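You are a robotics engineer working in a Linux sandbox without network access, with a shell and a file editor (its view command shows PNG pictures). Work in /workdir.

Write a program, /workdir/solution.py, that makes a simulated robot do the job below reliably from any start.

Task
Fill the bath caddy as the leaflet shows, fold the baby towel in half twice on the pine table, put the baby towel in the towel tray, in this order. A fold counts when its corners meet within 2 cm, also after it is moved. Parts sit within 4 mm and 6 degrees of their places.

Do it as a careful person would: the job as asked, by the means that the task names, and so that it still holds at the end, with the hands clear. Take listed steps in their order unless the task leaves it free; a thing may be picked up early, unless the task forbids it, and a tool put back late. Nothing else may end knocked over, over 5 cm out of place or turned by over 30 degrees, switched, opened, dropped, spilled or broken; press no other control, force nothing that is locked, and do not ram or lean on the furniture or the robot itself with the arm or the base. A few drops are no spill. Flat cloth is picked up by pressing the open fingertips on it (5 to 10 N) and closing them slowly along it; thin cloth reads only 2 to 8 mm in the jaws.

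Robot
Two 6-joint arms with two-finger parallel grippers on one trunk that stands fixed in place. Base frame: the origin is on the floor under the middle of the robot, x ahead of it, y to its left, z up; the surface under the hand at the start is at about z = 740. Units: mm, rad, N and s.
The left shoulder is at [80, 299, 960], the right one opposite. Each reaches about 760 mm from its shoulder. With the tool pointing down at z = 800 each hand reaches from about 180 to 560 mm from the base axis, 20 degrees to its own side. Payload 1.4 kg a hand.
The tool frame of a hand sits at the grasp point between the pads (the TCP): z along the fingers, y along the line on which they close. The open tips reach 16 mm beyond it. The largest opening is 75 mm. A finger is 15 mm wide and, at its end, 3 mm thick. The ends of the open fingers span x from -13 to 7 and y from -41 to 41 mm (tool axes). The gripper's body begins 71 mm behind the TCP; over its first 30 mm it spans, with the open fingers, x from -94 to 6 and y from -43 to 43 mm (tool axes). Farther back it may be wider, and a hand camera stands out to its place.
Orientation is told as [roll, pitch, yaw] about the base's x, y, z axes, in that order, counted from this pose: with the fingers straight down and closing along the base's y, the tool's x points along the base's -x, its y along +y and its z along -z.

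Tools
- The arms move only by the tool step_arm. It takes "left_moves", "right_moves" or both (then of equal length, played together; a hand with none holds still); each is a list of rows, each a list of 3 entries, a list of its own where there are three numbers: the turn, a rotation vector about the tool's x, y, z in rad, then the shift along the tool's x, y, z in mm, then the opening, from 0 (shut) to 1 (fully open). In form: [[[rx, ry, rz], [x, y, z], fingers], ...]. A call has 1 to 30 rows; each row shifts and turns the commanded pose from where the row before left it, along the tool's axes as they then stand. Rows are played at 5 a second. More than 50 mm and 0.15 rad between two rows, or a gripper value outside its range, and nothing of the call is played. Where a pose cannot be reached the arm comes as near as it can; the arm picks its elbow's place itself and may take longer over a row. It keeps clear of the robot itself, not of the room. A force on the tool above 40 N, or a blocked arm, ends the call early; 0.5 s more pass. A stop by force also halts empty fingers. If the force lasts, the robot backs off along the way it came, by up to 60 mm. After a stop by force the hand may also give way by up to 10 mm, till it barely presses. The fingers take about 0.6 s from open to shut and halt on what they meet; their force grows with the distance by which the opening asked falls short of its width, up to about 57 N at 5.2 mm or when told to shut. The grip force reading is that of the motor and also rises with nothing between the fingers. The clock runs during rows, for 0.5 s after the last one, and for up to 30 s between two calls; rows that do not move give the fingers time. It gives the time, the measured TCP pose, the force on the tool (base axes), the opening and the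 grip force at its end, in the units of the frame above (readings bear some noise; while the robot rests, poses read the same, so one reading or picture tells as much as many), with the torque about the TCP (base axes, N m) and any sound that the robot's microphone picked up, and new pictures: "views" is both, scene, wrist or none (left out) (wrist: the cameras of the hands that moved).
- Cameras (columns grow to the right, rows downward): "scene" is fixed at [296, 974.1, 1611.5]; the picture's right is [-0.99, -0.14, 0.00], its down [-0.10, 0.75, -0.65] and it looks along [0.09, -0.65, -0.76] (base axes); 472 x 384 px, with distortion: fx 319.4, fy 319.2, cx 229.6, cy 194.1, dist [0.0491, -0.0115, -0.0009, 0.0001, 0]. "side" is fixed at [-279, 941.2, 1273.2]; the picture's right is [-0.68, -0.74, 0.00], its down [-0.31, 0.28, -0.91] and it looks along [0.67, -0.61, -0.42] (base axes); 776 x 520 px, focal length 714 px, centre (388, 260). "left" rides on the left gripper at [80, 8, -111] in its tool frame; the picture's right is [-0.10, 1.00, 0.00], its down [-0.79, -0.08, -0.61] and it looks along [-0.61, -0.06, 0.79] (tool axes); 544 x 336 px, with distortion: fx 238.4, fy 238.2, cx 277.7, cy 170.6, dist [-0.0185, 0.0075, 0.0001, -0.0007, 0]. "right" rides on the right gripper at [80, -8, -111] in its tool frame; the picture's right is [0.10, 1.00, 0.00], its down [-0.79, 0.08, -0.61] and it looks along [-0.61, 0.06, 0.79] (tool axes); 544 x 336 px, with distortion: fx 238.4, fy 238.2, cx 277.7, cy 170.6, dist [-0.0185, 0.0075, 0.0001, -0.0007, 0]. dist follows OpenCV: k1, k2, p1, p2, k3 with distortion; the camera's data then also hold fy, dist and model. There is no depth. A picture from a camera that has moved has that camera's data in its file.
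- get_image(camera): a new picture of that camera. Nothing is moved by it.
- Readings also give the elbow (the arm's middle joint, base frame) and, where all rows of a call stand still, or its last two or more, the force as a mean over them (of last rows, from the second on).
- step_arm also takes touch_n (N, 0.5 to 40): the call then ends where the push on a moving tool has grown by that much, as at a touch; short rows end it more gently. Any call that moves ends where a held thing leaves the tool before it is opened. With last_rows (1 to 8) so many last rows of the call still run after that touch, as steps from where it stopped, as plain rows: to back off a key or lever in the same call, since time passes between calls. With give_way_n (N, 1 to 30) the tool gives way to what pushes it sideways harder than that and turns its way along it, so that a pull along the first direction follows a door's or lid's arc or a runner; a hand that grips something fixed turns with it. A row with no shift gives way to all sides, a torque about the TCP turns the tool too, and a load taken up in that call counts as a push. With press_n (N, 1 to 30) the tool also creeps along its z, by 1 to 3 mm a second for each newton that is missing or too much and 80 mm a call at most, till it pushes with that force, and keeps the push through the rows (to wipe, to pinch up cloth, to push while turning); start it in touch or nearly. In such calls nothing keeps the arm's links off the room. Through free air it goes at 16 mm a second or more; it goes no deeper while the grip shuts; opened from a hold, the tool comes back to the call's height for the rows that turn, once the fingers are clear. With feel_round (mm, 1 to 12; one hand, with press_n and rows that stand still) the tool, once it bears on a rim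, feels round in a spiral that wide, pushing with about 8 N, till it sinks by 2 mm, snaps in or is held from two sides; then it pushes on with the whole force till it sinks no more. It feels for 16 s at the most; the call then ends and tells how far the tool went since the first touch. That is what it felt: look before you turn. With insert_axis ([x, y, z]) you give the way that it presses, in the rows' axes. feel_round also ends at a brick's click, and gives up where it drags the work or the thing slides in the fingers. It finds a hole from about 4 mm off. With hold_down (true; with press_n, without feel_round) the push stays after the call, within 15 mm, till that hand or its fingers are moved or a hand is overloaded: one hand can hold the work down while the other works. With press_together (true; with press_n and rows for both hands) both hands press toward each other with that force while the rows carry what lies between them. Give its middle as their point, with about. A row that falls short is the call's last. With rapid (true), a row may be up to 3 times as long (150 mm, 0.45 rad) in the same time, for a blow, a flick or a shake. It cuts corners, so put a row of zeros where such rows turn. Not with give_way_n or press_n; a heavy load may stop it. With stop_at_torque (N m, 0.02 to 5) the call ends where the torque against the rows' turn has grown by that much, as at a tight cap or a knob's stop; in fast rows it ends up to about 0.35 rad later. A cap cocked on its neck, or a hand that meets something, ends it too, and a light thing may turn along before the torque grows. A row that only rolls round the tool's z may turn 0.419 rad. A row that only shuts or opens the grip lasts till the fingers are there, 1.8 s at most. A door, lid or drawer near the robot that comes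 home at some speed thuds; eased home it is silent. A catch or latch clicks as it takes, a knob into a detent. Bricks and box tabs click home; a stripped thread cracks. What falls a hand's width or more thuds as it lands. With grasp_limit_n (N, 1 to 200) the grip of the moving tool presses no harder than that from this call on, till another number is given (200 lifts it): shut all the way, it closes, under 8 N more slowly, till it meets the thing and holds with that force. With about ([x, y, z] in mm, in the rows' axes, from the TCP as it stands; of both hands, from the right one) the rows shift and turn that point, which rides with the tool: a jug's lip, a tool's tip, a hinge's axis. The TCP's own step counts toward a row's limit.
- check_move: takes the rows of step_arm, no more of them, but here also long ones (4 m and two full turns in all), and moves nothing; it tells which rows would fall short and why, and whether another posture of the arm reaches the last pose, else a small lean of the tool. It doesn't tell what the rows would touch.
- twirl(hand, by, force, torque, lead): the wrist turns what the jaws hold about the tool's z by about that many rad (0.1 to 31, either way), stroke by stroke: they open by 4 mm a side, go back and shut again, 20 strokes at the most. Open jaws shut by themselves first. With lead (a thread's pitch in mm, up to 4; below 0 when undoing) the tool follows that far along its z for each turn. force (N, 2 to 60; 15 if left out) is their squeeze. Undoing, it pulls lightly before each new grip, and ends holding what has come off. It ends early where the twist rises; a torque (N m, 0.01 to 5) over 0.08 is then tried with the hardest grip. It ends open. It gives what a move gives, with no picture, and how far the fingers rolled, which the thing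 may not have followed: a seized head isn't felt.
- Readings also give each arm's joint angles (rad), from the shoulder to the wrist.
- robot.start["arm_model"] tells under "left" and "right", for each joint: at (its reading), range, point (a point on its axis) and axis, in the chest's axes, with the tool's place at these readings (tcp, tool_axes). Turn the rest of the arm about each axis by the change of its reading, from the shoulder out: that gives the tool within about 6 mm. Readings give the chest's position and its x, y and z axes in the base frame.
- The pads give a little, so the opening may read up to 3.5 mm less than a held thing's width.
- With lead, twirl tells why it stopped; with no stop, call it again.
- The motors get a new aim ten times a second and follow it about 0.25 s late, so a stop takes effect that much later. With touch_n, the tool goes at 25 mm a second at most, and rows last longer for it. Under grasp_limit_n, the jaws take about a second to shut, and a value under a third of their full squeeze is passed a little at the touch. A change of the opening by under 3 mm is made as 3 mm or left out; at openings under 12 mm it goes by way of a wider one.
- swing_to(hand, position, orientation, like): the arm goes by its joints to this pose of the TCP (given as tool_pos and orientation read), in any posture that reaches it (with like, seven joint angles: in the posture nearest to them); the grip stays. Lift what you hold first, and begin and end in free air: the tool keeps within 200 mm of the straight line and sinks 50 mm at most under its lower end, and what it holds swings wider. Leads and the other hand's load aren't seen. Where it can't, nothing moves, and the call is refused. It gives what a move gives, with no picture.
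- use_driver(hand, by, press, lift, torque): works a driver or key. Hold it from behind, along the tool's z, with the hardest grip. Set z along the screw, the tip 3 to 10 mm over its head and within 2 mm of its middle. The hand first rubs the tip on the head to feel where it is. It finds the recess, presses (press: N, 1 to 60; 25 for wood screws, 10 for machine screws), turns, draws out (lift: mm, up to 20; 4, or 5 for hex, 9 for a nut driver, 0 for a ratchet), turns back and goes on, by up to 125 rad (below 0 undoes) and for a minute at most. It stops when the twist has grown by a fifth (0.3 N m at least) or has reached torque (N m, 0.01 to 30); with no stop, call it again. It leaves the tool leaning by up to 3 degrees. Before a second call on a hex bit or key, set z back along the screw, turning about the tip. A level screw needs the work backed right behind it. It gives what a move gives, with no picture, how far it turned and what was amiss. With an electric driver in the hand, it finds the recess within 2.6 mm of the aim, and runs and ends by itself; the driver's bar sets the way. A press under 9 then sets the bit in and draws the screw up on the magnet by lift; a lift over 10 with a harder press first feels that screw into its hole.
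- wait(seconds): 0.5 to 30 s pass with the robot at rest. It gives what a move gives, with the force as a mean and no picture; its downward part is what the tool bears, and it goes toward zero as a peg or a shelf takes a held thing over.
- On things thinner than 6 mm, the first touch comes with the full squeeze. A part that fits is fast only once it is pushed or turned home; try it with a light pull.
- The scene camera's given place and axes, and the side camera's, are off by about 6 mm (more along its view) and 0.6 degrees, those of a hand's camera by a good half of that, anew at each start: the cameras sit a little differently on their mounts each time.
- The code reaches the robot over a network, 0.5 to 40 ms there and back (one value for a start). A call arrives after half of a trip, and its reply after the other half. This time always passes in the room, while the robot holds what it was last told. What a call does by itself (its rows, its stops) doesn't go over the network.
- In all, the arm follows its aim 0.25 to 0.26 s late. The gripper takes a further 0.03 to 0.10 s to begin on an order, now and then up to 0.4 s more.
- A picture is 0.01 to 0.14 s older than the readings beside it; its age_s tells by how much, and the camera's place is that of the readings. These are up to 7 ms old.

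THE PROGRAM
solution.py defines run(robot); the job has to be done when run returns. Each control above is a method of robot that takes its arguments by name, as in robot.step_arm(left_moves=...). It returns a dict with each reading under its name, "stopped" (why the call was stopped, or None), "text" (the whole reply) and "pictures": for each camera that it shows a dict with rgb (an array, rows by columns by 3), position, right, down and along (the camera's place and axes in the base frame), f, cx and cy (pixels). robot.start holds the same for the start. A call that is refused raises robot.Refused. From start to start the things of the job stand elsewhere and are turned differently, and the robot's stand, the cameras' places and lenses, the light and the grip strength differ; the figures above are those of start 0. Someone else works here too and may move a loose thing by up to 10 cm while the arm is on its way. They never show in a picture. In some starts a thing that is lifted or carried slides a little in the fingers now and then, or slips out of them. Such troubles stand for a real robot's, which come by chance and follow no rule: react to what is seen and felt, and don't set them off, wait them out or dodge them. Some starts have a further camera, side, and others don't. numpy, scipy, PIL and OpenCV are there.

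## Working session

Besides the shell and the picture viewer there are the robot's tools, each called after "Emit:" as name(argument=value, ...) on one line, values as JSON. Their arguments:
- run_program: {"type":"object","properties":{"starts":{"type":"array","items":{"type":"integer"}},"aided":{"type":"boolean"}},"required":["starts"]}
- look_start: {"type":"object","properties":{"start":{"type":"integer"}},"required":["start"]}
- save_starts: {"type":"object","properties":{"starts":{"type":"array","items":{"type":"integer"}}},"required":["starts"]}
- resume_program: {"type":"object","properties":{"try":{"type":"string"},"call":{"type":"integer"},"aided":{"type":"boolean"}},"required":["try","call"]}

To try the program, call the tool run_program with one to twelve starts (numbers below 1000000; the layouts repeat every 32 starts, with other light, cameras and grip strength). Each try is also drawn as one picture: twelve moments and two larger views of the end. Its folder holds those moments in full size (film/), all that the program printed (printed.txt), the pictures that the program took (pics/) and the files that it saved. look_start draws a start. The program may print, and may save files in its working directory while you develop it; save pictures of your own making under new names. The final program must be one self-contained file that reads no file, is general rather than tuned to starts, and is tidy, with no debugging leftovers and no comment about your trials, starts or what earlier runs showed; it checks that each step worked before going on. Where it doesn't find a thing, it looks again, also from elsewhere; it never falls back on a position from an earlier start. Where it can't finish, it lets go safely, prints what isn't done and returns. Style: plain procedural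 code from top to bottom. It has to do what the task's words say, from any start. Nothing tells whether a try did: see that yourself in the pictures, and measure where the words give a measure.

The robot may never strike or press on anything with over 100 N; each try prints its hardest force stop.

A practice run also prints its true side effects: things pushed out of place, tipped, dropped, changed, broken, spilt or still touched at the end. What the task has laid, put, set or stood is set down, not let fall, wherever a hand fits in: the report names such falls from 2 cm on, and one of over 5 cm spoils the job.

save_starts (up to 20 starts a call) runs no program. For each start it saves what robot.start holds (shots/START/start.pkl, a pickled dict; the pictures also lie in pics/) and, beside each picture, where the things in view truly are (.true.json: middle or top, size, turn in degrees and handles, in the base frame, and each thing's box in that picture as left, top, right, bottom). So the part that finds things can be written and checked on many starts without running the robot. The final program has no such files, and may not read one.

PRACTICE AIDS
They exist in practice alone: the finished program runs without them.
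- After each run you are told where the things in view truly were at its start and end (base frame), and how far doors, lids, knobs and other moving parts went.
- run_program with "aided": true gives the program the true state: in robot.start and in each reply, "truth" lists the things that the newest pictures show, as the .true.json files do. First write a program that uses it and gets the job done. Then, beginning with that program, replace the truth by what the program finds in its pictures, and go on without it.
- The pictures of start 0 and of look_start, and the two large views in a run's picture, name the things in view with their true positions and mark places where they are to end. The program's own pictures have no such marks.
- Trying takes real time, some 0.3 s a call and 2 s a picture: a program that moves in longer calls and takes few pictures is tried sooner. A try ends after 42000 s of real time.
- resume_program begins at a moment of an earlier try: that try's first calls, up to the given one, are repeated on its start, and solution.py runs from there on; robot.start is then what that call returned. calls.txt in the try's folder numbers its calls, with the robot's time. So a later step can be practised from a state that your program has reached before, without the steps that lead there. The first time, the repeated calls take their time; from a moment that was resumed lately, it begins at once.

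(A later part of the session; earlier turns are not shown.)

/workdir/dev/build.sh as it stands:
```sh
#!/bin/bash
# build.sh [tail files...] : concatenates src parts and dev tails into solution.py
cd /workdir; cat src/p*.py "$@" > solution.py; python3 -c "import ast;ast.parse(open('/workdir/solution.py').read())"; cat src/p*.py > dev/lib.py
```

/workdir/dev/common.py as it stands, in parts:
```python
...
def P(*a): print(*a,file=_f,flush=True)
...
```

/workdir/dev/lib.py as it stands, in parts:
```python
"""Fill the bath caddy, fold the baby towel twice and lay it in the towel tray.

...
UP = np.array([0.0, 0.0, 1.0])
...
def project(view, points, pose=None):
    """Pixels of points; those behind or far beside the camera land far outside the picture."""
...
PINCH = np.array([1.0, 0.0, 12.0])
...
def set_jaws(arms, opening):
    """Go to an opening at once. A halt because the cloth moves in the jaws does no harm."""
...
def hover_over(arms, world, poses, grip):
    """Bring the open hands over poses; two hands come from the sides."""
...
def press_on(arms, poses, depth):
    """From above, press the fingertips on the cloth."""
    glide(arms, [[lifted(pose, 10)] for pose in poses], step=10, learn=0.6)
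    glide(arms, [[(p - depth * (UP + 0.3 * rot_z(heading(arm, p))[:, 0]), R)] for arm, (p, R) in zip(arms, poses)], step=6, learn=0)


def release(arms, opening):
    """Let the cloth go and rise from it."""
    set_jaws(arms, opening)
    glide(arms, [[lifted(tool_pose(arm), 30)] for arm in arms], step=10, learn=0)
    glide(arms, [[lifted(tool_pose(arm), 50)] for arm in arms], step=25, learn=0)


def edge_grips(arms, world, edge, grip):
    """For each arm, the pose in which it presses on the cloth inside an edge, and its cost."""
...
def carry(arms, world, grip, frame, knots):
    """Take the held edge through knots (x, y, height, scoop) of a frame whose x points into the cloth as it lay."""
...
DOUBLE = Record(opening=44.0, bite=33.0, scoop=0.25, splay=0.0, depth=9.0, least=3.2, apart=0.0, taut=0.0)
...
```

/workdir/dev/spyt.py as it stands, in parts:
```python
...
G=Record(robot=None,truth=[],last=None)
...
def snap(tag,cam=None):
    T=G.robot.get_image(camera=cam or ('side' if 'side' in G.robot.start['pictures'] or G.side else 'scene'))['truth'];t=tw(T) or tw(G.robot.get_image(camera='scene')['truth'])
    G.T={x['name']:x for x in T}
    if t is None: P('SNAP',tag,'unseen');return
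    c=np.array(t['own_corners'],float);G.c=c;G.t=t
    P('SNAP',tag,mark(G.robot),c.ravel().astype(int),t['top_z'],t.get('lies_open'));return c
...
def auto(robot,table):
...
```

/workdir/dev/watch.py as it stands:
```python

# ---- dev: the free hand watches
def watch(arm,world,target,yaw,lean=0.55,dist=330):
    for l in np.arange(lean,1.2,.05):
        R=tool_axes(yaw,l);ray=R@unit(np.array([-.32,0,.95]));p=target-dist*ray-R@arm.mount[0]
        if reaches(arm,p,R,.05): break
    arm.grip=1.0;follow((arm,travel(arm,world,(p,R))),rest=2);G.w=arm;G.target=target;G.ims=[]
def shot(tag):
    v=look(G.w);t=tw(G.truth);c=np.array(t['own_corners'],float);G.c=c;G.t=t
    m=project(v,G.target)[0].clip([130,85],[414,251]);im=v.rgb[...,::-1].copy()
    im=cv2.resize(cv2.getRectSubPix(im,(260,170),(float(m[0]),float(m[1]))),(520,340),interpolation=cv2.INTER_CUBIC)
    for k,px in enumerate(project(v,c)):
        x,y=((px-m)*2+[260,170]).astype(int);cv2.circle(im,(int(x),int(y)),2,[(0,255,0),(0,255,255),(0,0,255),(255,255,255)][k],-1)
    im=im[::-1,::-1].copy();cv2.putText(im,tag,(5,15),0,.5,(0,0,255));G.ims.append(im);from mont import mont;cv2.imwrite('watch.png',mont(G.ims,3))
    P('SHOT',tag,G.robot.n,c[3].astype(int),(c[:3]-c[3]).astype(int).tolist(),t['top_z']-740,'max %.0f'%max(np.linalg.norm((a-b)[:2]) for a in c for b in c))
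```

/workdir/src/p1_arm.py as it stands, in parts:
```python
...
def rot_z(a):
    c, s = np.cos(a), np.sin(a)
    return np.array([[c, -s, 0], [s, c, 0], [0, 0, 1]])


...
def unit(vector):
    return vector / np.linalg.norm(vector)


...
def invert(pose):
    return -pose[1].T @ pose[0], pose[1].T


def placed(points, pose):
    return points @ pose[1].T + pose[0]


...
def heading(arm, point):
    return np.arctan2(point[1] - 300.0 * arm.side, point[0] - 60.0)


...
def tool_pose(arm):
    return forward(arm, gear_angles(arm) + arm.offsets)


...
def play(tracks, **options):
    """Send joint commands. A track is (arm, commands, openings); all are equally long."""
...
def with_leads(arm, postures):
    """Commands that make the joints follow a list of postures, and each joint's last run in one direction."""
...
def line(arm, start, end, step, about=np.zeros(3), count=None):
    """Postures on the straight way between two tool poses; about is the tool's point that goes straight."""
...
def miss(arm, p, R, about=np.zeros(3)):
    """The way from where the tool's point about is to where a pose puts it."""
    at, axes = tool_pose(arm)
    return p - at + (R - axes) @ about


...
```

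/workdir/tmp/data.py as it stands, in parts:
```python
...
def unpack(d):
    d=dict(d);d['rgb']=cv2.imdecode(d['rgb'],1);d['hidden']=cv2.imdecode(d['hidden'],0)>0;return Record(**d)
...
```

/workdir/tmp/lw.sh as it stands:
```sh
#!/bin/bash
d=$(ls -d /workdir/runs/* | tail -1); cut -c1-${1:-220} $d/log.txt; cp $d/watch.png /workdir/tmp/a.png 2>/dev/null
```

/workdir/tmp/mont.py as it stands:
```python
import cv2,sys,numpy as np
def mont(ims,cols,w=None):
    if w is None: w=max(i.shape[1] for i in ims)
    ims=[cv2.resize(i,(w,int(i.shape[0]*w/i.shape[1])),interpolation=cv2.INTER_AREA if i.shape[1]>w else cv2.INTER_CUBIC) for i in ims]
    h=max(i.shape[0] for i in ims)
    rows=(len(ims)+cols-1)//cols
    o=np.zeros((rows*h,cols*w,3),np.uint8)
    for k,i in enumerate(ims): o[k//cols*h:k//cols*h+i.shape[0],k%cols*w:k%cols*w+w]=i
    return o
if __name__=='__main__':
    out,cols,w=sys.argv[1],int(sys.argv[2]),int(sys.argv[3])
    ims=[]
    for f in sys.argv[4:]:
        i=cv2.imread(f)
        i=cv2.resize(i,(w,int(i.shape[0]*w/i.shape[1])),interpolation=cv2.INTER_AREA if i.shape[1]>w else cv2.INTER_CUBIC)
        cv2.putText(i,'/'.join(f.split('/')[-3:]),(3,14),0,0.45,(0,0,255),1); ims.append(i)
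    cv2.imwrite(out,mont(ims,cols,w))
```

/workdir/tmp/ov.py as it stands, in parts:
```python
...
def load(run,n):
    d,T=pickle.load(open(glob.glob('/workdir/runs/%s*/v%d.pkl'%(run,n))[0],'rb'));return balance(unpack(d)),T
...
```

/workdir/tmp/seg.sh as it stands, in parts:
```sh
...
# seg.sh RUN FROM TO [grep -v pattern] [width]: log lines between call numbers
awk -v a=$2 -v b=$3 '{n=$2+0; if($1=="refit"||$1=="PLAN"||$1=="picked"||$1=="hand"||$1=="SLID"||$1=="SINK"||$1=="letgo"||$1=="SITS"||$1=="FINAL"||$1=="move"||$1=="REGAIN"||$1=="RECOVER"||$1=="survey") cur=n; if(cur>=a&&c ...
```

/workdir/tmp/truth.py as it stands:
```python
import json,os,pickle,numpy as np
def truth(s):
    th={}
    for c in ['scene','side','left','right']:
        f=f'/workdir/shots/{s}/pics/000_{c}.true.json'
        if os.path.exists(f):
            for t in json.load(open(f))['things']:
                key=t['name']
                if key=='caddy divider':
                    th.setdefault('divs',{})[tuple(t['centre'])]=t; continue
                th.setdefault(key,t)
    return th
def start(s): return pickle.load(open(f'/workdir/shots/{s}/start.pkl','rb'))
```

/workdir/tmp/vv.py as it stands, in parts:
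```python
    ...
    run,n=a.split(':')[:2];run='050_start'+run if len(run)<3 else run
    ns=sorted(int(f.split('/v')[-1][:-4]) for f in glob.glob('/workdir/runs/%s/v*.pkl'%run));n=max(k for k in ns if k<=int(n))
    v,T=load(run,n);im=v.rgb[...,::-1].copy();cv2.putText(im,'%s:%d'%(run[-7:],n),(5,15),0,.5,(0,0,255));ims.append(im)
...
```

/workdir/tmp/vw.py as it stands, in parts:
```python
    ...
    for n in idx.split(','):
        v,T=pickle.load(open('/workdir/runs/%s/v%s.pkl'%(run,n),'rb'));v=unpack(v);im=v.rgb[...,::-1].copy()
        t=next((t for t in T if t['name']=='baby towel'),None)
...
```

```bash
cd /workdir && for s in 12 9 23 26 20 15 19 18; do echo "== $s"; grep -h "BOX\|REL\|TRAYFIT\|TROUBLE\|MESS\|GRIP\|Error\|REGAIN\|lane" runs/056_start$s/log.txt | sed 's/array//g; s/  */ /g' | cut -c1-175; done
```

```text
== 12
 BOX 73 [366. 98.] 0.0 [356. 256.] 0
REL fold1 [-319 10 -310 13] z [3 3 3 3] max 319
 BOX 100 [404.2 93.5] -1.0 [316.7 268.2] None
MESS
== 9
 BOX 74 [449. 33.] 0.0 [358. 262.] 0
 GRIP 86 [3.4, 2.9] [('l', ([-1.8, 2.1, 2. ]), ([ 9.7, 19.9])), ('r', ([-0.1, -2.3, 3.6]), ([ 8.8, 60.5]))]
 lane 0
REL fold1 [ 0 -3 13 5] z [ 9 18 3 3] max 14
 BOX 115 [390.3 14.3] 1.0 [175.2 266.2] 1
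 GRIP 124 [4.6] [('r', ([-1.1, 0.4, 0.4]), ([ 0.4, 24.7]))]
REL fold2 [ 0 -4 3 20 -15 -5] z [ 8 3 23 3] max 31
 BOX 151 [395. 82.] 0.0 [178. 152.] 2
TROUBLE 164 the towel's edge was not caught
 BOX 185 [397.2 82.4] 2.1 [181.1 158.8] 2
TROUBLE 198 the towel's edge was not caught
 BOX 219 [397. 87.] 0.0 [178. 158.] 2
TROUBLE 232 the towel's edge was not caught
 BOX 253 [398. 90.] 0.0 [180. 160.] 2
TROUBLE 266 the towel's edge was not caught
 BOX 287 [398. 92.] 0.0 [180. 160.] 2
TROUBLE 300 the towel's edge was not caught
== 23
 BOX 73 [453.7 59.4] 4.4 [358.6 264.5] 0
 GRIP 85 [2.7, 2.7] [('l', ([-3. , 1. , 0.1]), ([ 8.7, 20.4])), ('r', ([-0.8, -2. , 3. ]), ([ 5.5, 60.9]))]
 lane -24
REL fold1 [-6 10 24 29] z [ 9 15 3 3] max 38
 BOX 115 [398.2 26.9] 9.8 [179.3 270.4] 1
 GRIP 124 [4.1] [('r', ([-2.8, -0.6, 0.3]), ([-12.5, 23.5]))]
REL fold2 [ -5 10 -3 15 -24 4] z [ 8 11 23 3] max 24
 BOX 151 [388.2 93.6] 7.9 [179. 155.8] 2
 GRIP 164 [6.2] [('r', ([-1.7, -0.3, -0.2]), ([-4. , 29.3]))]
REL tray [ -1 8 1 13 -10 -4] z [12 17 26 7] max 20
TRAYFIT end box [-94 -68] [72 72] centre [-3 -1 12] rel [-3 7 -3 12 -8 -7] tray moved [0. 0.] 
 BOX 192 [ 463.6 -254.3] -15.9 [185.8 145.4] 2
== 26
 BOX 74 [424.9 116.6] 3.0 [357. 264.8] 0
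 GRIP 86 [2.4, 2.4] [('l', ([-3.6, 2.7, -1. ]), ([10.2, -4.6])), ('r', ([-3. , -2.1, -0.5]), ([ 8.9, 25.1]))]
 lane -22
REL fold1 [-7 2 3 10] z [10 10 3 3] max 10
 BOX 116 [390.5 98.7] 5.5 [173.2 262.3] 1
 GRIP 125 [3.4] [('l', ([-0.4, 1.6, 3.6]), ([32.2, 26.5]))]
REL fold2 [ -6 1 -29 16 -36 3] z [ 9 12 22 3] max 36
 BOX 152 [384.3 165.1] 12.5 [184.2 150.4] 2
 GRIP 165 [7.1] [('r', ([-1.5, 1.3, -0.1]), ([ 3.3, 30.9]))]
REL tray [ -4 5 -15 30 -12 -4] z [13 17 23 7] max 34
TRAYFIT end box [-83 -71] [86 60] centre [-2 -3 12] rel [ -5 2 -27 18 -8 -9] tray moved [0. 0.] 
 BOX 193 [ 491.9 -244.9] -32.0 [199.4 144.7] 2
== 20
 BOX 77 [478. -82.] 0.0 [356. 264.] 0
 GRIP 90 [2.2, 3.1] [('l', ([-0.2, 1.5, 0.8]), ([ 9.6, -15.2])), ('r', ([-3.4, -0.5, 2.1]), ([10.3, 14.7]))]
 lane 0
REL fold1 [-5 3 2 13] z [10 16 3 3] max 13
 BOX 120 [407. -82.] 0.0 [174. 264.] 1
 GRIP 129 [4.3] [('r', ([-1.9, 0.5, 1.5]), ([ 0.1, 24.7]))]
REL fold2 [ -5 0 -7 28 -12 7] z [ 9 7 26 3] max 29
 BOX 156 [414. -20.] 0.0 [184. 156.] 2
TROUBLE 173 the towel's edge was not caught
 BOX 194 [413. -22.] 0.0 [178. 160.] 2
TROUBLE 211 the towel's edge was not caught
 BOX 232 [415. -18.] 0.0 [178. 160.] 2
 GRIP 249 [7.0] [('r', ([-0.8, 1.2, 1.6]), ([ 4.3, 29.2]))]
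REL tray [ -5 -1 -21 26 8 -13] z [12 7 27 7] max 49
TRAYFIT end box [-69 -74] [92 85] centre [13 6 12] rel [ -4 1 -6 32 0 -15] tray moved [0. 0.] 
 BOX 277 [ 546.5 -405.8] 24.8 [178.1 171.7] None
== 15
 BOX 74 [366. 47.] 0.0 [352. 262.] 0
REL fold1 [-327 6 -321 11] z [3 3 3 3] max 327
 BOX 101 [398.8 39. ] -0.7 [324.8 264.2] 0
REGAIN 112 left stopped in row 5 (right hand): the force on the tool passed its limit at 44 N (the readings are from after the stop); the commanded pose is now the measured on
REGAIN 113 right stopped in row 5 (right hand): the force on the tool passed its limit at 44 N (the readings are from after the stop); the commanded pose is now the measured o
TROUBLE 114 stopped in row 5 (right hand): the force on the tool passed its limit at 44 N (the readings are from after the stop); the commanded pose is now the measured one
 BOX 135 [397.8 39.4] -1.6 [325.2 262.6] 0
 GRIP 147 [4.0, 2.4] [('l', ([-2. , 0.3, -1. ]), ([10.1, 19.7])), ('r', ([-0.8, -2.4, 3.6]), ([ 9.8, 60.3]))]
 lane 10
REL fold1 [15 0 33 11] z [5 7 3 3] max 35
 BOX 176 [406. 44.] 0.0 [184. 268.] 1
TROUBLE 182 the towel is not where it was
== 19
REGAIN 29 left None [ 5.9 22.7 -27.3 21.8 -11.9 20.7]
 BOX 83 [581. 62.] 0.0 [362. 260.] 0
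 GRIP 95 [2.3, 2.3] [('l', ([-3.9, -0.3, 0.7]), ([ 9.4, -15.2])), ('r', ([-2.8, -0.5, -2.4]), ([10.4, 14.6]))]
 lane -10
REL fold1 [-7 6 2 13] z [11 10 3 3] max 13
 BOX 124 [415.8 53.6] -0.5 [170.6 266. ] 1
 GRIP 133 [3.4] [('l', ([1.6, 3.1, 5.6]), ([52.4, 21.9]))]
REL fold2 [ -8 -1 -31 16 -30 -1] z [10 14 21 3] max 35
 BOX 160 [417. 113.] 4.2 [185.6 149.8] 2
 GRIP 173 [6.8] [('r', ([-2.6, -0.2, -3. ]), ([-1.9, 29.5]))]
REL tray [ -4 2 -20 23 -15 -2] z [14 19 25 7] max 30
TRAYFIT end box [-75 -71] [100 65] centre [ 8 -3 12] rel [ -4 1 -24 17 -14 -5] tray moved [0. 0.] 
 BOX 201 [ 564.1 -235.5] -17.4 [200.7 163. ] 2
== 18
 BOX 73 [389. 151.5] 2.0 [355. 269.5] 0
REL fold1 [-333 -1 -332 5] z [3 3 3 3] max 333
 BOX 100 [413. 144.] 0.0 [334. 264.] 0
 GRIP 112 [2.6, 2.6] [('l', ([-6.4, 2.8, -0.3]), ([ 10.1, -19.8])), ('r', ([-1.1, -2.7, -0.3]), ([ 9.8, 15. ]))]
 lane -4
REL fold1 [-4 4 10 13] z [11 20 3 3] max 16
 BOX 142 [386.4 137. ] 1.4 [173.6 268.5] 1
 GRIP 151 [4.3] [('l', ([1. , 0.8, 4.6]), ([56.4, 21.9]))]
REL fold2 [ -4 3 -26 15 -44 4] z [11 3 23 3] max 44
 BOX 178 [383.9 203.3] 6.8 [179.3 151.5] 2
 GRIP 191 [7.9] [('r', ([-2.6, -1.1, 0.9]), ([10.6, 31.2]))]
REL tray [ -4 4 -27 13 -28 -5] z [15 12 29 7] max 30
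TRAYFIT end box [-101 -70] [82 52] centre [-3 -7 12] rel [ -2 4 -23 18 -28 1] tray moved [0. 0.] 
 BOX 219 [ 379.2 -132.8] 13.2 [187.2 159.9] 2
```

```bash
cd /workdir && cat > tmp/tl.py <<'E'
# tl.py RUN [from-stage]: compact towel log, corners relative to corner 3
import sys,re,numpy as np
for run in sys.argv[1].split(','):
    on=len(sys.argv)<3;print('==',run)
    for l in open('/workdir/runs/%s/log.txt'%run):
        if l.startswith('STAGE') and len(sys.argv)>2: on=l.split()[1] in sys.argv[2]
        if not on: continue
        l=re.sub(r'\s+',' ',l.replace('array','').replace('(','').replace(')','').replace("'",''))
        if l.startswith('SNAP') and '[' in l:
            c=np.array(l[l.index('[')+1:l.index(']')].split(),int).reshape(4,3);print(' '.join(l.split()[1:3]),c[3,:2],'c0',(c[0]-c[3])[:2],'c2',(c[2]-c[3])[:2],'c1-c2',(c[1]-c[2])[:2],'z',c[:,2]-740,l.split()[-2])
        elif not l.startswith(('REL',' pre')): print(l[:150])
E
python3 tmp/tl.py 056_start20,056_start26,056_start9 1; python3 tmp/tl.py 056_start20 2 | head -14
```

```text
== 056_start20
STAGE 1 120 
 EDGE 120 [ 407.4 -210.4] yaw 1.3 half 84.6 moved [ 3.6 -0.4] true [1, 7, -85, 2, -6, -83] 
 EDGE 126 [ 406.4 -213.7] yaw -0.3 half 84.6 moved [-3.2 1. ] true [1, 12, -86, 2, -1, -84] 
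 GRIP 129 [4.3] [r, [-1.9, 0.5, 1.5], [ 0.1, 24.7]] 
grip 130 [494  30] c0 [-6  1] c2 [ -21 -257] c1-c2 [2 8] z [10 15  3  3] 771.0
 CARRY 131 [r, 4.2, [0.2, 4.6, 1.3], [-0., 0.]] 
carry 132 [494  30] c0 [-6  1] c2 [ -37 -164] c1-c2 [ 9 21] z [ 10 114 106   3] 873.0
 EDGE 134 [407.8 30.8] yaw -0.9 half 80.2 moved [15.6 0.3] true [0, -2, 80, 3, -1, 86] 
 CARRY 135 [r, 4.0, [-1.3, 3.6, 1.1], [ 14.8, -10.2]] 
carry 136 [494  30] c0 [-6  1] c2 [-22 -58] c1-c2 [-6  8] z [10 71 61  3] 811.0
fold2 140 [494  30] c0 [-5  0] c2 [-12   7] c1-c2 [ 5 21] z [ 9  7 26  3] 773.0
 BOX 156 [414. -20.] 0.0 [184. 156.] 2 
== 056_start26
STAGE 1 116 
 EDGE 116 [403.2 -29.2] yaw 5.8 half 83.8 moved [2.7 0.2] true [1, 5, -89, 2, -4, -85] 
 EDGE 122 [408.3 -29.1] yaw 3.9 half 83.9 moved [-0.4 -5. ] true [1, 8, -84, 2, -1, -80] 
 GRIP 125 [3.4] [l, [-0.4, 1.6, 3.6], [32.2, 26.5]] 
grip 126 [466 227] c0 [-7  1] c2 [  12 -257] c1-c2 [9 9] z [10 14  4  3] 764.0
 CARRY 127 [l, 3.4, [ 1.9, 0.9, -1.7], [-0., 0.]] 
carry 128 [466 227] c0 [-7  1] c2 [  -6 -172] c1-c2 [3 6] z [ 10 109 105   3] 872.0
 EDGE 130 [380.1 222.9] yaw 4.9 half 84.3 moved [ 6.7 -10.9] true [0, 2, 79, 3, 3, 86] 
 CARRY 131 [l, 3.4, [-2.2, 0.1, 0.3], [ 1.3, -14.9]] 
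carry 132 [466 227] c0 [-6  1] c2 [-33 -25] c1-c2 [ 6 31] z [10 37 61  3] 816.0
fold2 136 [466 227] c0 [-6  1] c2 [-36   3] c1-c2 [ 7 13] z [ 9 12 22  3] 788.0
 BOX 152 [384.3 165.1] 12.5 [184.2 150.4] 2 
== 056_start9
STAGE 1 115 
 EDGE 115 [ 394.1 -111.5] yaw -0.3 half 81.4 moved [ 9.1 -0.9] true [1, 3, -82, 2, -2, -69] 
 EDGE 121 [ 397.7 -110.8] yaw -0.8 half 81.4 moved [ 0.8 -3.6] true [1, 3, -78, 2, -2, -65] 
 GRIP 124 [4.6] [r, [-1.1, 0.4, 0.4], [ 0.4, 24.7]] 
grip 125 [474 137] c0 [-1 -5] c2 [ -17 -258] c1-c2 [12  1] z [ 9 26  4  3] 772.0
 CARRY 126 [r, 4.2, [0.2, 3.8, 1.6], [10.1, 4.8]] 
carry 127 [474 137] c0 [ 0 -4] c2 [ -16 -138] c1-c2 [9 5] z [  9 148 123   3] 888.0
 EDGE 129 [394.1 132.7] yaw -0.3 half 84.4 moved [16.6 -7.2] true [0, -1, 80, 3, -5, 80] 
 CARRY 130 [r, 4.2, [0.9, 2.3, 0.6], [24.8, 4.8]] 
carry 131 [474 137] c0 [ 0 -4] c2 [-25 -47] c1-c2 [8 2] z [ 9 91 70  3] 831.0
fold2 135 [474 137] c0 [ 0 -4] c2 [-15  -5] c1-c2 [18 25] z [ 8  3 23  3] 786.0
 BOX 151 [395. 82.] 0.0 [178. 152.] 2 
== 056_start20
STAGE 2 156 
TRAY 164 [ 527.1 -402.3] [-4.9, -4.3], np.float64-0.3 
 EDGE 164 [407.4 -92. ] yaw -0.3 half 87.1 moved [3.1 4.2] true [] 
 EDGE 170 [411. -91.8] yaw -0.0 half 87.2 moved [ 0.2 -3.6] true [] 
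TROUBLE 173 the towels edge was not caught 
trouble 174 [499  16] c0 [-6  1] c2 [-7  2] c1-c2 [ 1 26] z [ 9  7 25  3] 778.0
after 178 [499  27] c0 [-5  1] c2 [-6  2] c1-c2 [ 1 27] z [ 9  7 25  3] 769.0
 BOX 194 [413. -22.] 0.0 [178. 160.] 2 
STAGE 2 194 
TRAY 202 [ 526.9 -402.1] [-5.1, -4.1], np.float64-0.2 
 EDGE 202 [404.8 -88.6] yaw -5.7 half 84.8 moved [6.6 1.5] true [] 
 EDGE 208 [405.4 -89.1] yaw -7.2 half 84.8 moved [-0.5 -0.7] true [] 
TROUBLE 211 the towels edge was not caught 
```

```bash
cd /workdir/tmp && ls ../runs/056_start20/v*.pkl | sed 's/.*\/v//; s/.pkl//' | sort -n | tr '\n' ' '; ls ../runs/056_start26/v*.pkl | sed 's/.*\/v//; s/.pkl//' | sort -n | tr '\n' ' '; cat > tv.py <<'E'
# tv.py RUN:n,n ... : zoomed crops of saved hand views round the towel, upright
from data import *
from mont import mont
ims=[]
for arg in sys.argv[1:]:
    run,idx=arg.split(':')
    have=sorted(int(f.split('/v')[-1][:-4]) for f in glob.glob('/workdir/runs/%s/v*.pkl'%run))
    for n in idx.split(','):
        n=min(have,key=lambda k:abs(k-int(n)))
        v,T=pickle.load(open('/workdir/runs/%s/v%s.pkl'%(run,n),'rb'));v=unpack(v);im=v.rgb[...,::-1].copy()
        t=next((t for t in T if t['name']=='baby towel'),None)
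        if t is None: continue
        px=project(v,np.array(t['corners'],float)).clip(0,[543,335]);m=(px.min(0)+px.max(0))/2;w=min(max(np.ptp(px,axis=0)*[1,1.33])*1.35+20,440);m=m.clip([w/2,w*.375],[544-w/2,336-w*.375])
        im=cv2.resize(cv2.getRectSubPix(im,(int(w),int(w*.75)),(float(m[0]),float(m[1]))),(400,300),interpolation=cv2.INTER_CUBIC)
        for k,q in enumerate(project(v,np.array(t['own_corners'],float))):
            x,y=((q-m)*400/int(w)+[200,150]).clip(-999,999).astype(int);cv2.circle(im,(int(x),int(y)),2,[(0,255,0),(0,255,255),(0,0,255),(255,255,255)][k],-1)
        im=im[::-1,::-1].copy();cv2.putText(im,run[-2:]+' %d'%n,(5,15),0,.5,(0,0,255));ims.append(im)
cv2.imwrite('/workdir/tmp/a.png',mont(ims,min(4,len(ims))))
E
python3 tv.py 056_start20:116,120,144,156 056_start26:112,140,148,152 056_start9:111,139,147,151
```

```text
57 61 65 69 73 77 85 87 95 97 107 112 116 120 126 134 144 148 152 156 160 164 170 182 186 190 194 198 202 208 220 224 228 232 236 240 246 265 269 273 277 281 58 62 66 70 74 81 83 91 93 103 108 112 116 122 130 140 144 148 152 156 162 181 185 189 193 197 
```

View /workdir/tmp/a.png

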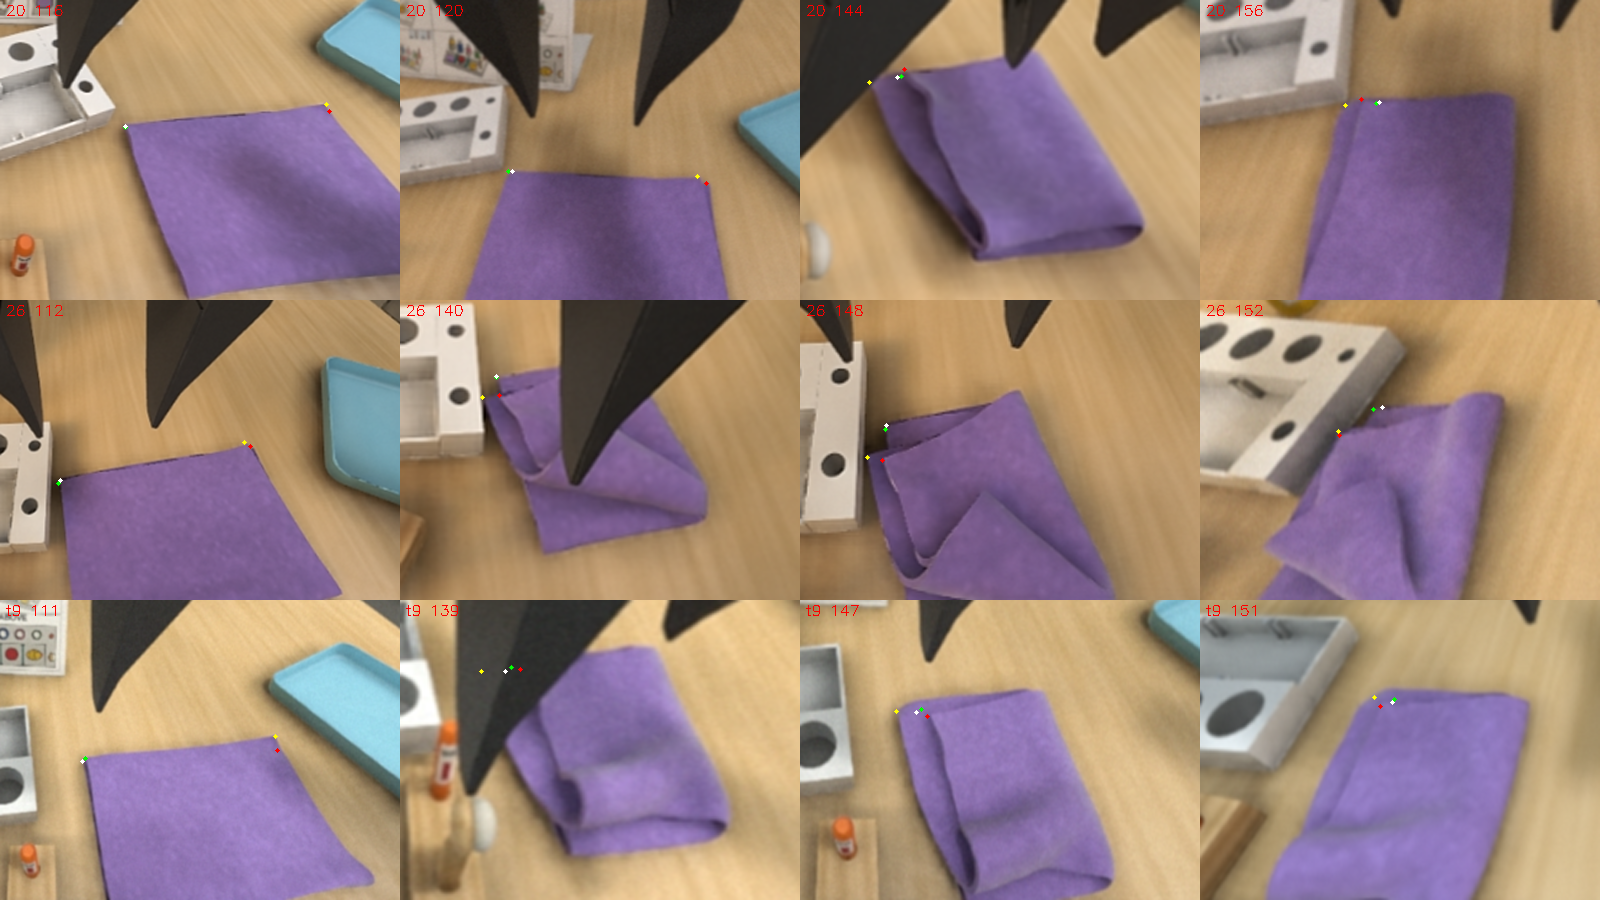

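```bash
cd /workdir
sed -n 118,124p runs/056_start20/calls.txt; cat >> dev/watch.py <<'E'
def shut_moving(arm,pose,inward,travel,opening,depth,rows=4,rise=0):
    p,R=pose;p=p-depth*(UP+0.3*rot_z(heading(arm,p))[:,0])
    cm,_=with_leads(arm,line(arm,(p,R),(p+travel*inward+rise*UP,R),1,count=rows))
    grips=[w/75 if w>12 else 0 for w in np.linspace(opening,0,rows+1)[1:]]
    try: play([(arm,cm+cm[-1:],grips+[0])],grasp_limit_n=200)
    except Trouble as e: P('stop',e);set_jaws([arm],0)
def true_right_edge(c,h=7):
    ey=unit((c[3]-c[2])*[1,1,0]);ex=np.cross(ey,UP);p=c[2]-85*ex;p[2]=740+h
    return p,rot_z(np.arctan2(ey[1],ey[0]))
E
cat > dev/tail_f.py <<'E'
def run(robot):
    robot,L,Rt=auto(robot,[('056_start20',120)]);world=robot.extra;G.keep=False;G.quiet=True
    try:
        watch(L,world,np.array([410,-150,760.]),-1.2,.7,380);shot('start')
        for scoop,bite,travel in [(.25,33,22),(.18,30,22),(.25,33,0),(.35,30,22),(.25,33,32)]:
            grip=Record(**{**vars(DOUBLE),'scoop':scoop,'bite':bite});edge=true_right_edge(G.c);pose=edge_grips([Rt],world,edge,grip)[0].pose
            hover_over([Rt],world,[pose],grip);press_on([Rt],[pose],9);m0=-miss(Rt,*pose,PINCH)
            shut_moving(Rt,pose,edge[1][:,0],travel,44,9);P('V',scoop,bite,travel,'width',Rt.width,m0,-miss(Rt,*pose,PINCH));shot('shut %s %s %s'%(scoop,bite,travel))
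            x=placed(placed(PINCH,tool_pose(Rt)),invert(edge))[0]
            carry([Rt],world,Record(**{**vars(grip),'least':0}),edge,[(x,0,14,scoop),(x+20,0,65,scoop)]);shot('up')
            carry([Rt],world,Record(**{**vars(grip),'least':0}),edge,[(x,0,30,scoop)]);release([Rt],52);shot('flat')
    except Exception: P(traceback.format_exc()[-600:])
E
sed -i "s/mont(G.ims,3)/mont(G.ims,3 if len(G.ims)<10 else 4,520 if len(G.ims)<10 else 400)/" dev/watch.py
sed -i "s/c\[3\].astype(int),(c\[:3\]-c\[3\]).astype(int).tolist()/c[3,:2].astype(int),'c0',(c[0]-c[3])[:2].astype(int),'c2',(c[2]-c[3])[:2].astype(int),'c1-c2',(c[1]-c[2]).astype(int),'z2',c[2,2]-740/" dev/watch.py
dev/build.sh dev/common.py dev/spyt.py dev/watch.py dev/tail_f.py
```

```text
118 179.4 s step_arm
119 180.4 s wait
120 180.5 s get_image
121 184.0 s step_arm
122 185.1 s step_arm
123 188.0 s step_arm
124 189.9 s step_arm
```

Emit:
resume_program(try="056_start20", call=120, aided=true)

```text
start 20: the program ran to its end; ended at 286 s after 85 calls; force stops 0; side effects: none; picture: runs/057_start20/film.png
truly, at the start (base frame, mm): bath caddy middle [529.0, 210.0, 760.0], turned -75.0 degrees; bath foam bottle middle [444.0, 414.0, 802.0], turned 134.0 degrees; shampoo bottle middle [536.0, 462.0, 799.0], turned -142.0 degrees; body milk bottle middle [675.0, 499.0, 794.0], turned -14.0 degrees; massage oil bottle middle [287.0, 279.0, 789.0], turned 171.0 degrees; caddy divider middle [338.0, 492.0, 769.0], turned -91.0 degrees; caddy divider middle [336.0, 440.0, 769.0], turned -91.0 degrees; baby soap middle [563.0, 586.0, 752.0], turned 81.0 degrees; cream jar middle [352.0, 350.0, 763.0], turned 124.0 degrees; little duck middle [377.0, 270.0, 764.0], turned -147.0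 degrees; baby hairbrush middle [293.0, 188.0, 805.0], turned -93.0 degrees; bath thermometer middle [355.0, 188.0, 797.0], turned -93.0 degrees; baby towel middle [475.0, -85.0, 745.0], its own corners [[309.0, 48.0, 743.0], [305.0, -212.0, 743.0], [641.0, -196.0, 743.0], [647.0, 30.0, 743.0]], 96% lying open; pine table top [645.0, 50.0, 740.0], turned -90.0 degrees; towel tray top [532.0, -398.0, 744.0], turned -62.0 degrees; slotted block middle [337.0, 466.0, 750.0], turned -91.0 degrees
truly, at the end (base frame, mm): bath caddy middle [529.0, 210.0, 760.0], turned -75.0 degrees; bath foam bottle middle [444.0, 414.0, 802.0], turned 134.0 degrees; shampoo bottle middle [536.0, 462.0, 799.0], turned -142.0 degrees; body milk bottle middle [675.0, 499.0, 794.0], turned -14.0 degrees; massage oil bottle middle [287.0, 279.0, 789.0], turned 171.0 degrees; caddy divider middle [338.0, 492.0, 769.0], turned -91.0 degrees; caddy divider middle [336.0, 440.0, 769.0], turned -91.0 degrees; baby soap middle [563.0, 586.0, 752.0], turned 81.0 degrees; cream jar middle [352.0, 350.0, 763.0], turned 124.0 degrees; little duck middle [377.0, 270.0, 764.0], turned -147.0 degrees; baby hairbrush middle [293.0, 188.0, 805.0], turned -93.0 degrees; bath thermometer middle [355.0, 188.0, 797.0], turned -93.0 degrees; baby towel middle [409.0, -103.0, 746.0], its own corners [[483.0, 22.0, 750.0], [488.0, -230.0, 751.0], [466.0, -233.0, 743.0], [492.0, 23.0, 743.0]], 49% lying open; pine table top [645.0, 50.0, 740.0], turned -90.0 degrees; towel tray top [532.0, -398.0, 744.0], turned -62.0 degrees; brush block middle [324.0, 189.0, 756.0], turned -93.0 degrees
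```

```bash
/workdir/tmp/lw.sh | grep -v "^ pre"
```

```text
resumed 0.5 ('056_start20', 120)
SHOT start 125 [492  44] c0 [-5  3] c2 [  -2 -259] c1-c2 [ 2 13 13] z2 3.0 16.0 max 262
V 0.25 33 22 width 5.5 [-1.9 -0.8  1.7] [ 3.3 21.4  2.1]
SHOT shut 0.25 33 22 132 [492  37] c0 [-6  1] c2 [ -18 -251] c1-c2 [ 6  8 12] z2 3.0 27.0 max 252
SHOT up 135 [492  37] c0 [-6  1] c2 [ -25 -245] c1-c2 [-5 12  3] z2 41.0 74.0 max 247
SHOT flat 141 [492  37] c0 [-6  1] c2 [ -14 -256] c1-c2 [14  8 11] z2 3.0 28.0 max 257
V 0.18 30 22 width 7.3 [-2.1  0.5  1.9] [ 1.3 17.9  2.1]
SHOT shut 0.18 30 22 148 [491  30] c0 [-7  2] c2 [ -11 -255] c1-c2 [ 8  8 12] z2 10.0 40.0 max 257
SHOT up 151 [491  30] c0 [-7  2] c2 [  -8 -238] c1-c2 [6 6 6] z2 57.0 91.0 max 240
SHOT flat 157 [491  30] c0 [-7  1] c2 [  -9 -258] c1-c2 [10  7 13] z2 3.0 18.0 max 259
V 0.25 33 0 width 4.6 [-0.7 -0.7  1.7] [-1.   3.3  0.2]
SHOT shut 0.25 33 0 164 [492  20] c0 [-9  0] c2 [ -16 -258] c1-c2 [10  6 11] z2 3.0 32.0 max 258
SHOT up 167 [492  20] c0 [-8 -1] c2 [ -17 -246] c1-c2 [ 6  7 11] z2 50.0 83.0 max 247
SHOT flat 173 [492  18] c0 [-8  0] c2 [ -17 -258] c1-c2 [14  6 12] z2 3.0 18.0 max 259
V 0.35 30 22 width 6.5 [-1.5 -0.8  1.9] [ 1.9 20.  -0.3]
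SHOT shut 0.35 30 22 180 [491  14] c0 [-9  0] c2 [ -21 -255] c1-c2 [11  5 10] z2 3.0 24.0 max 256
SHOT up 183 [491  14] c0 [-9  0] c2 [ -27 -245] c1-c2 [4 6 5] z2 45.0 79.0 max 246
SHOT flat 189 [491  14] c0 [-9  0] c2 [ -21 -256] c1-c2 [20  3  8] z2 3.0 18.0 max 257
V 0.25 33 32 width 7.8 [-0.8  1.2  3.4] [ 3.9 27.3  0.3]
SHOT shut 0.25 33 32 196 [491  25] c0 [-9 -1] c2 [ -22 -254] c1-c2 [19  2  9] z2 3.0 25.0 max 255
SHOT up 199 [492  24] c0 [-9 -1] c2 [ -32 -247] c1-c2 [16  1  2] z2 42.0 77.0 max 249
SHOT flat 205 [492  23] c0 [-9 -1] c2 [ -26 -256] c1-c2 [22  3  8] z2 3.0 20.0 max 257
```

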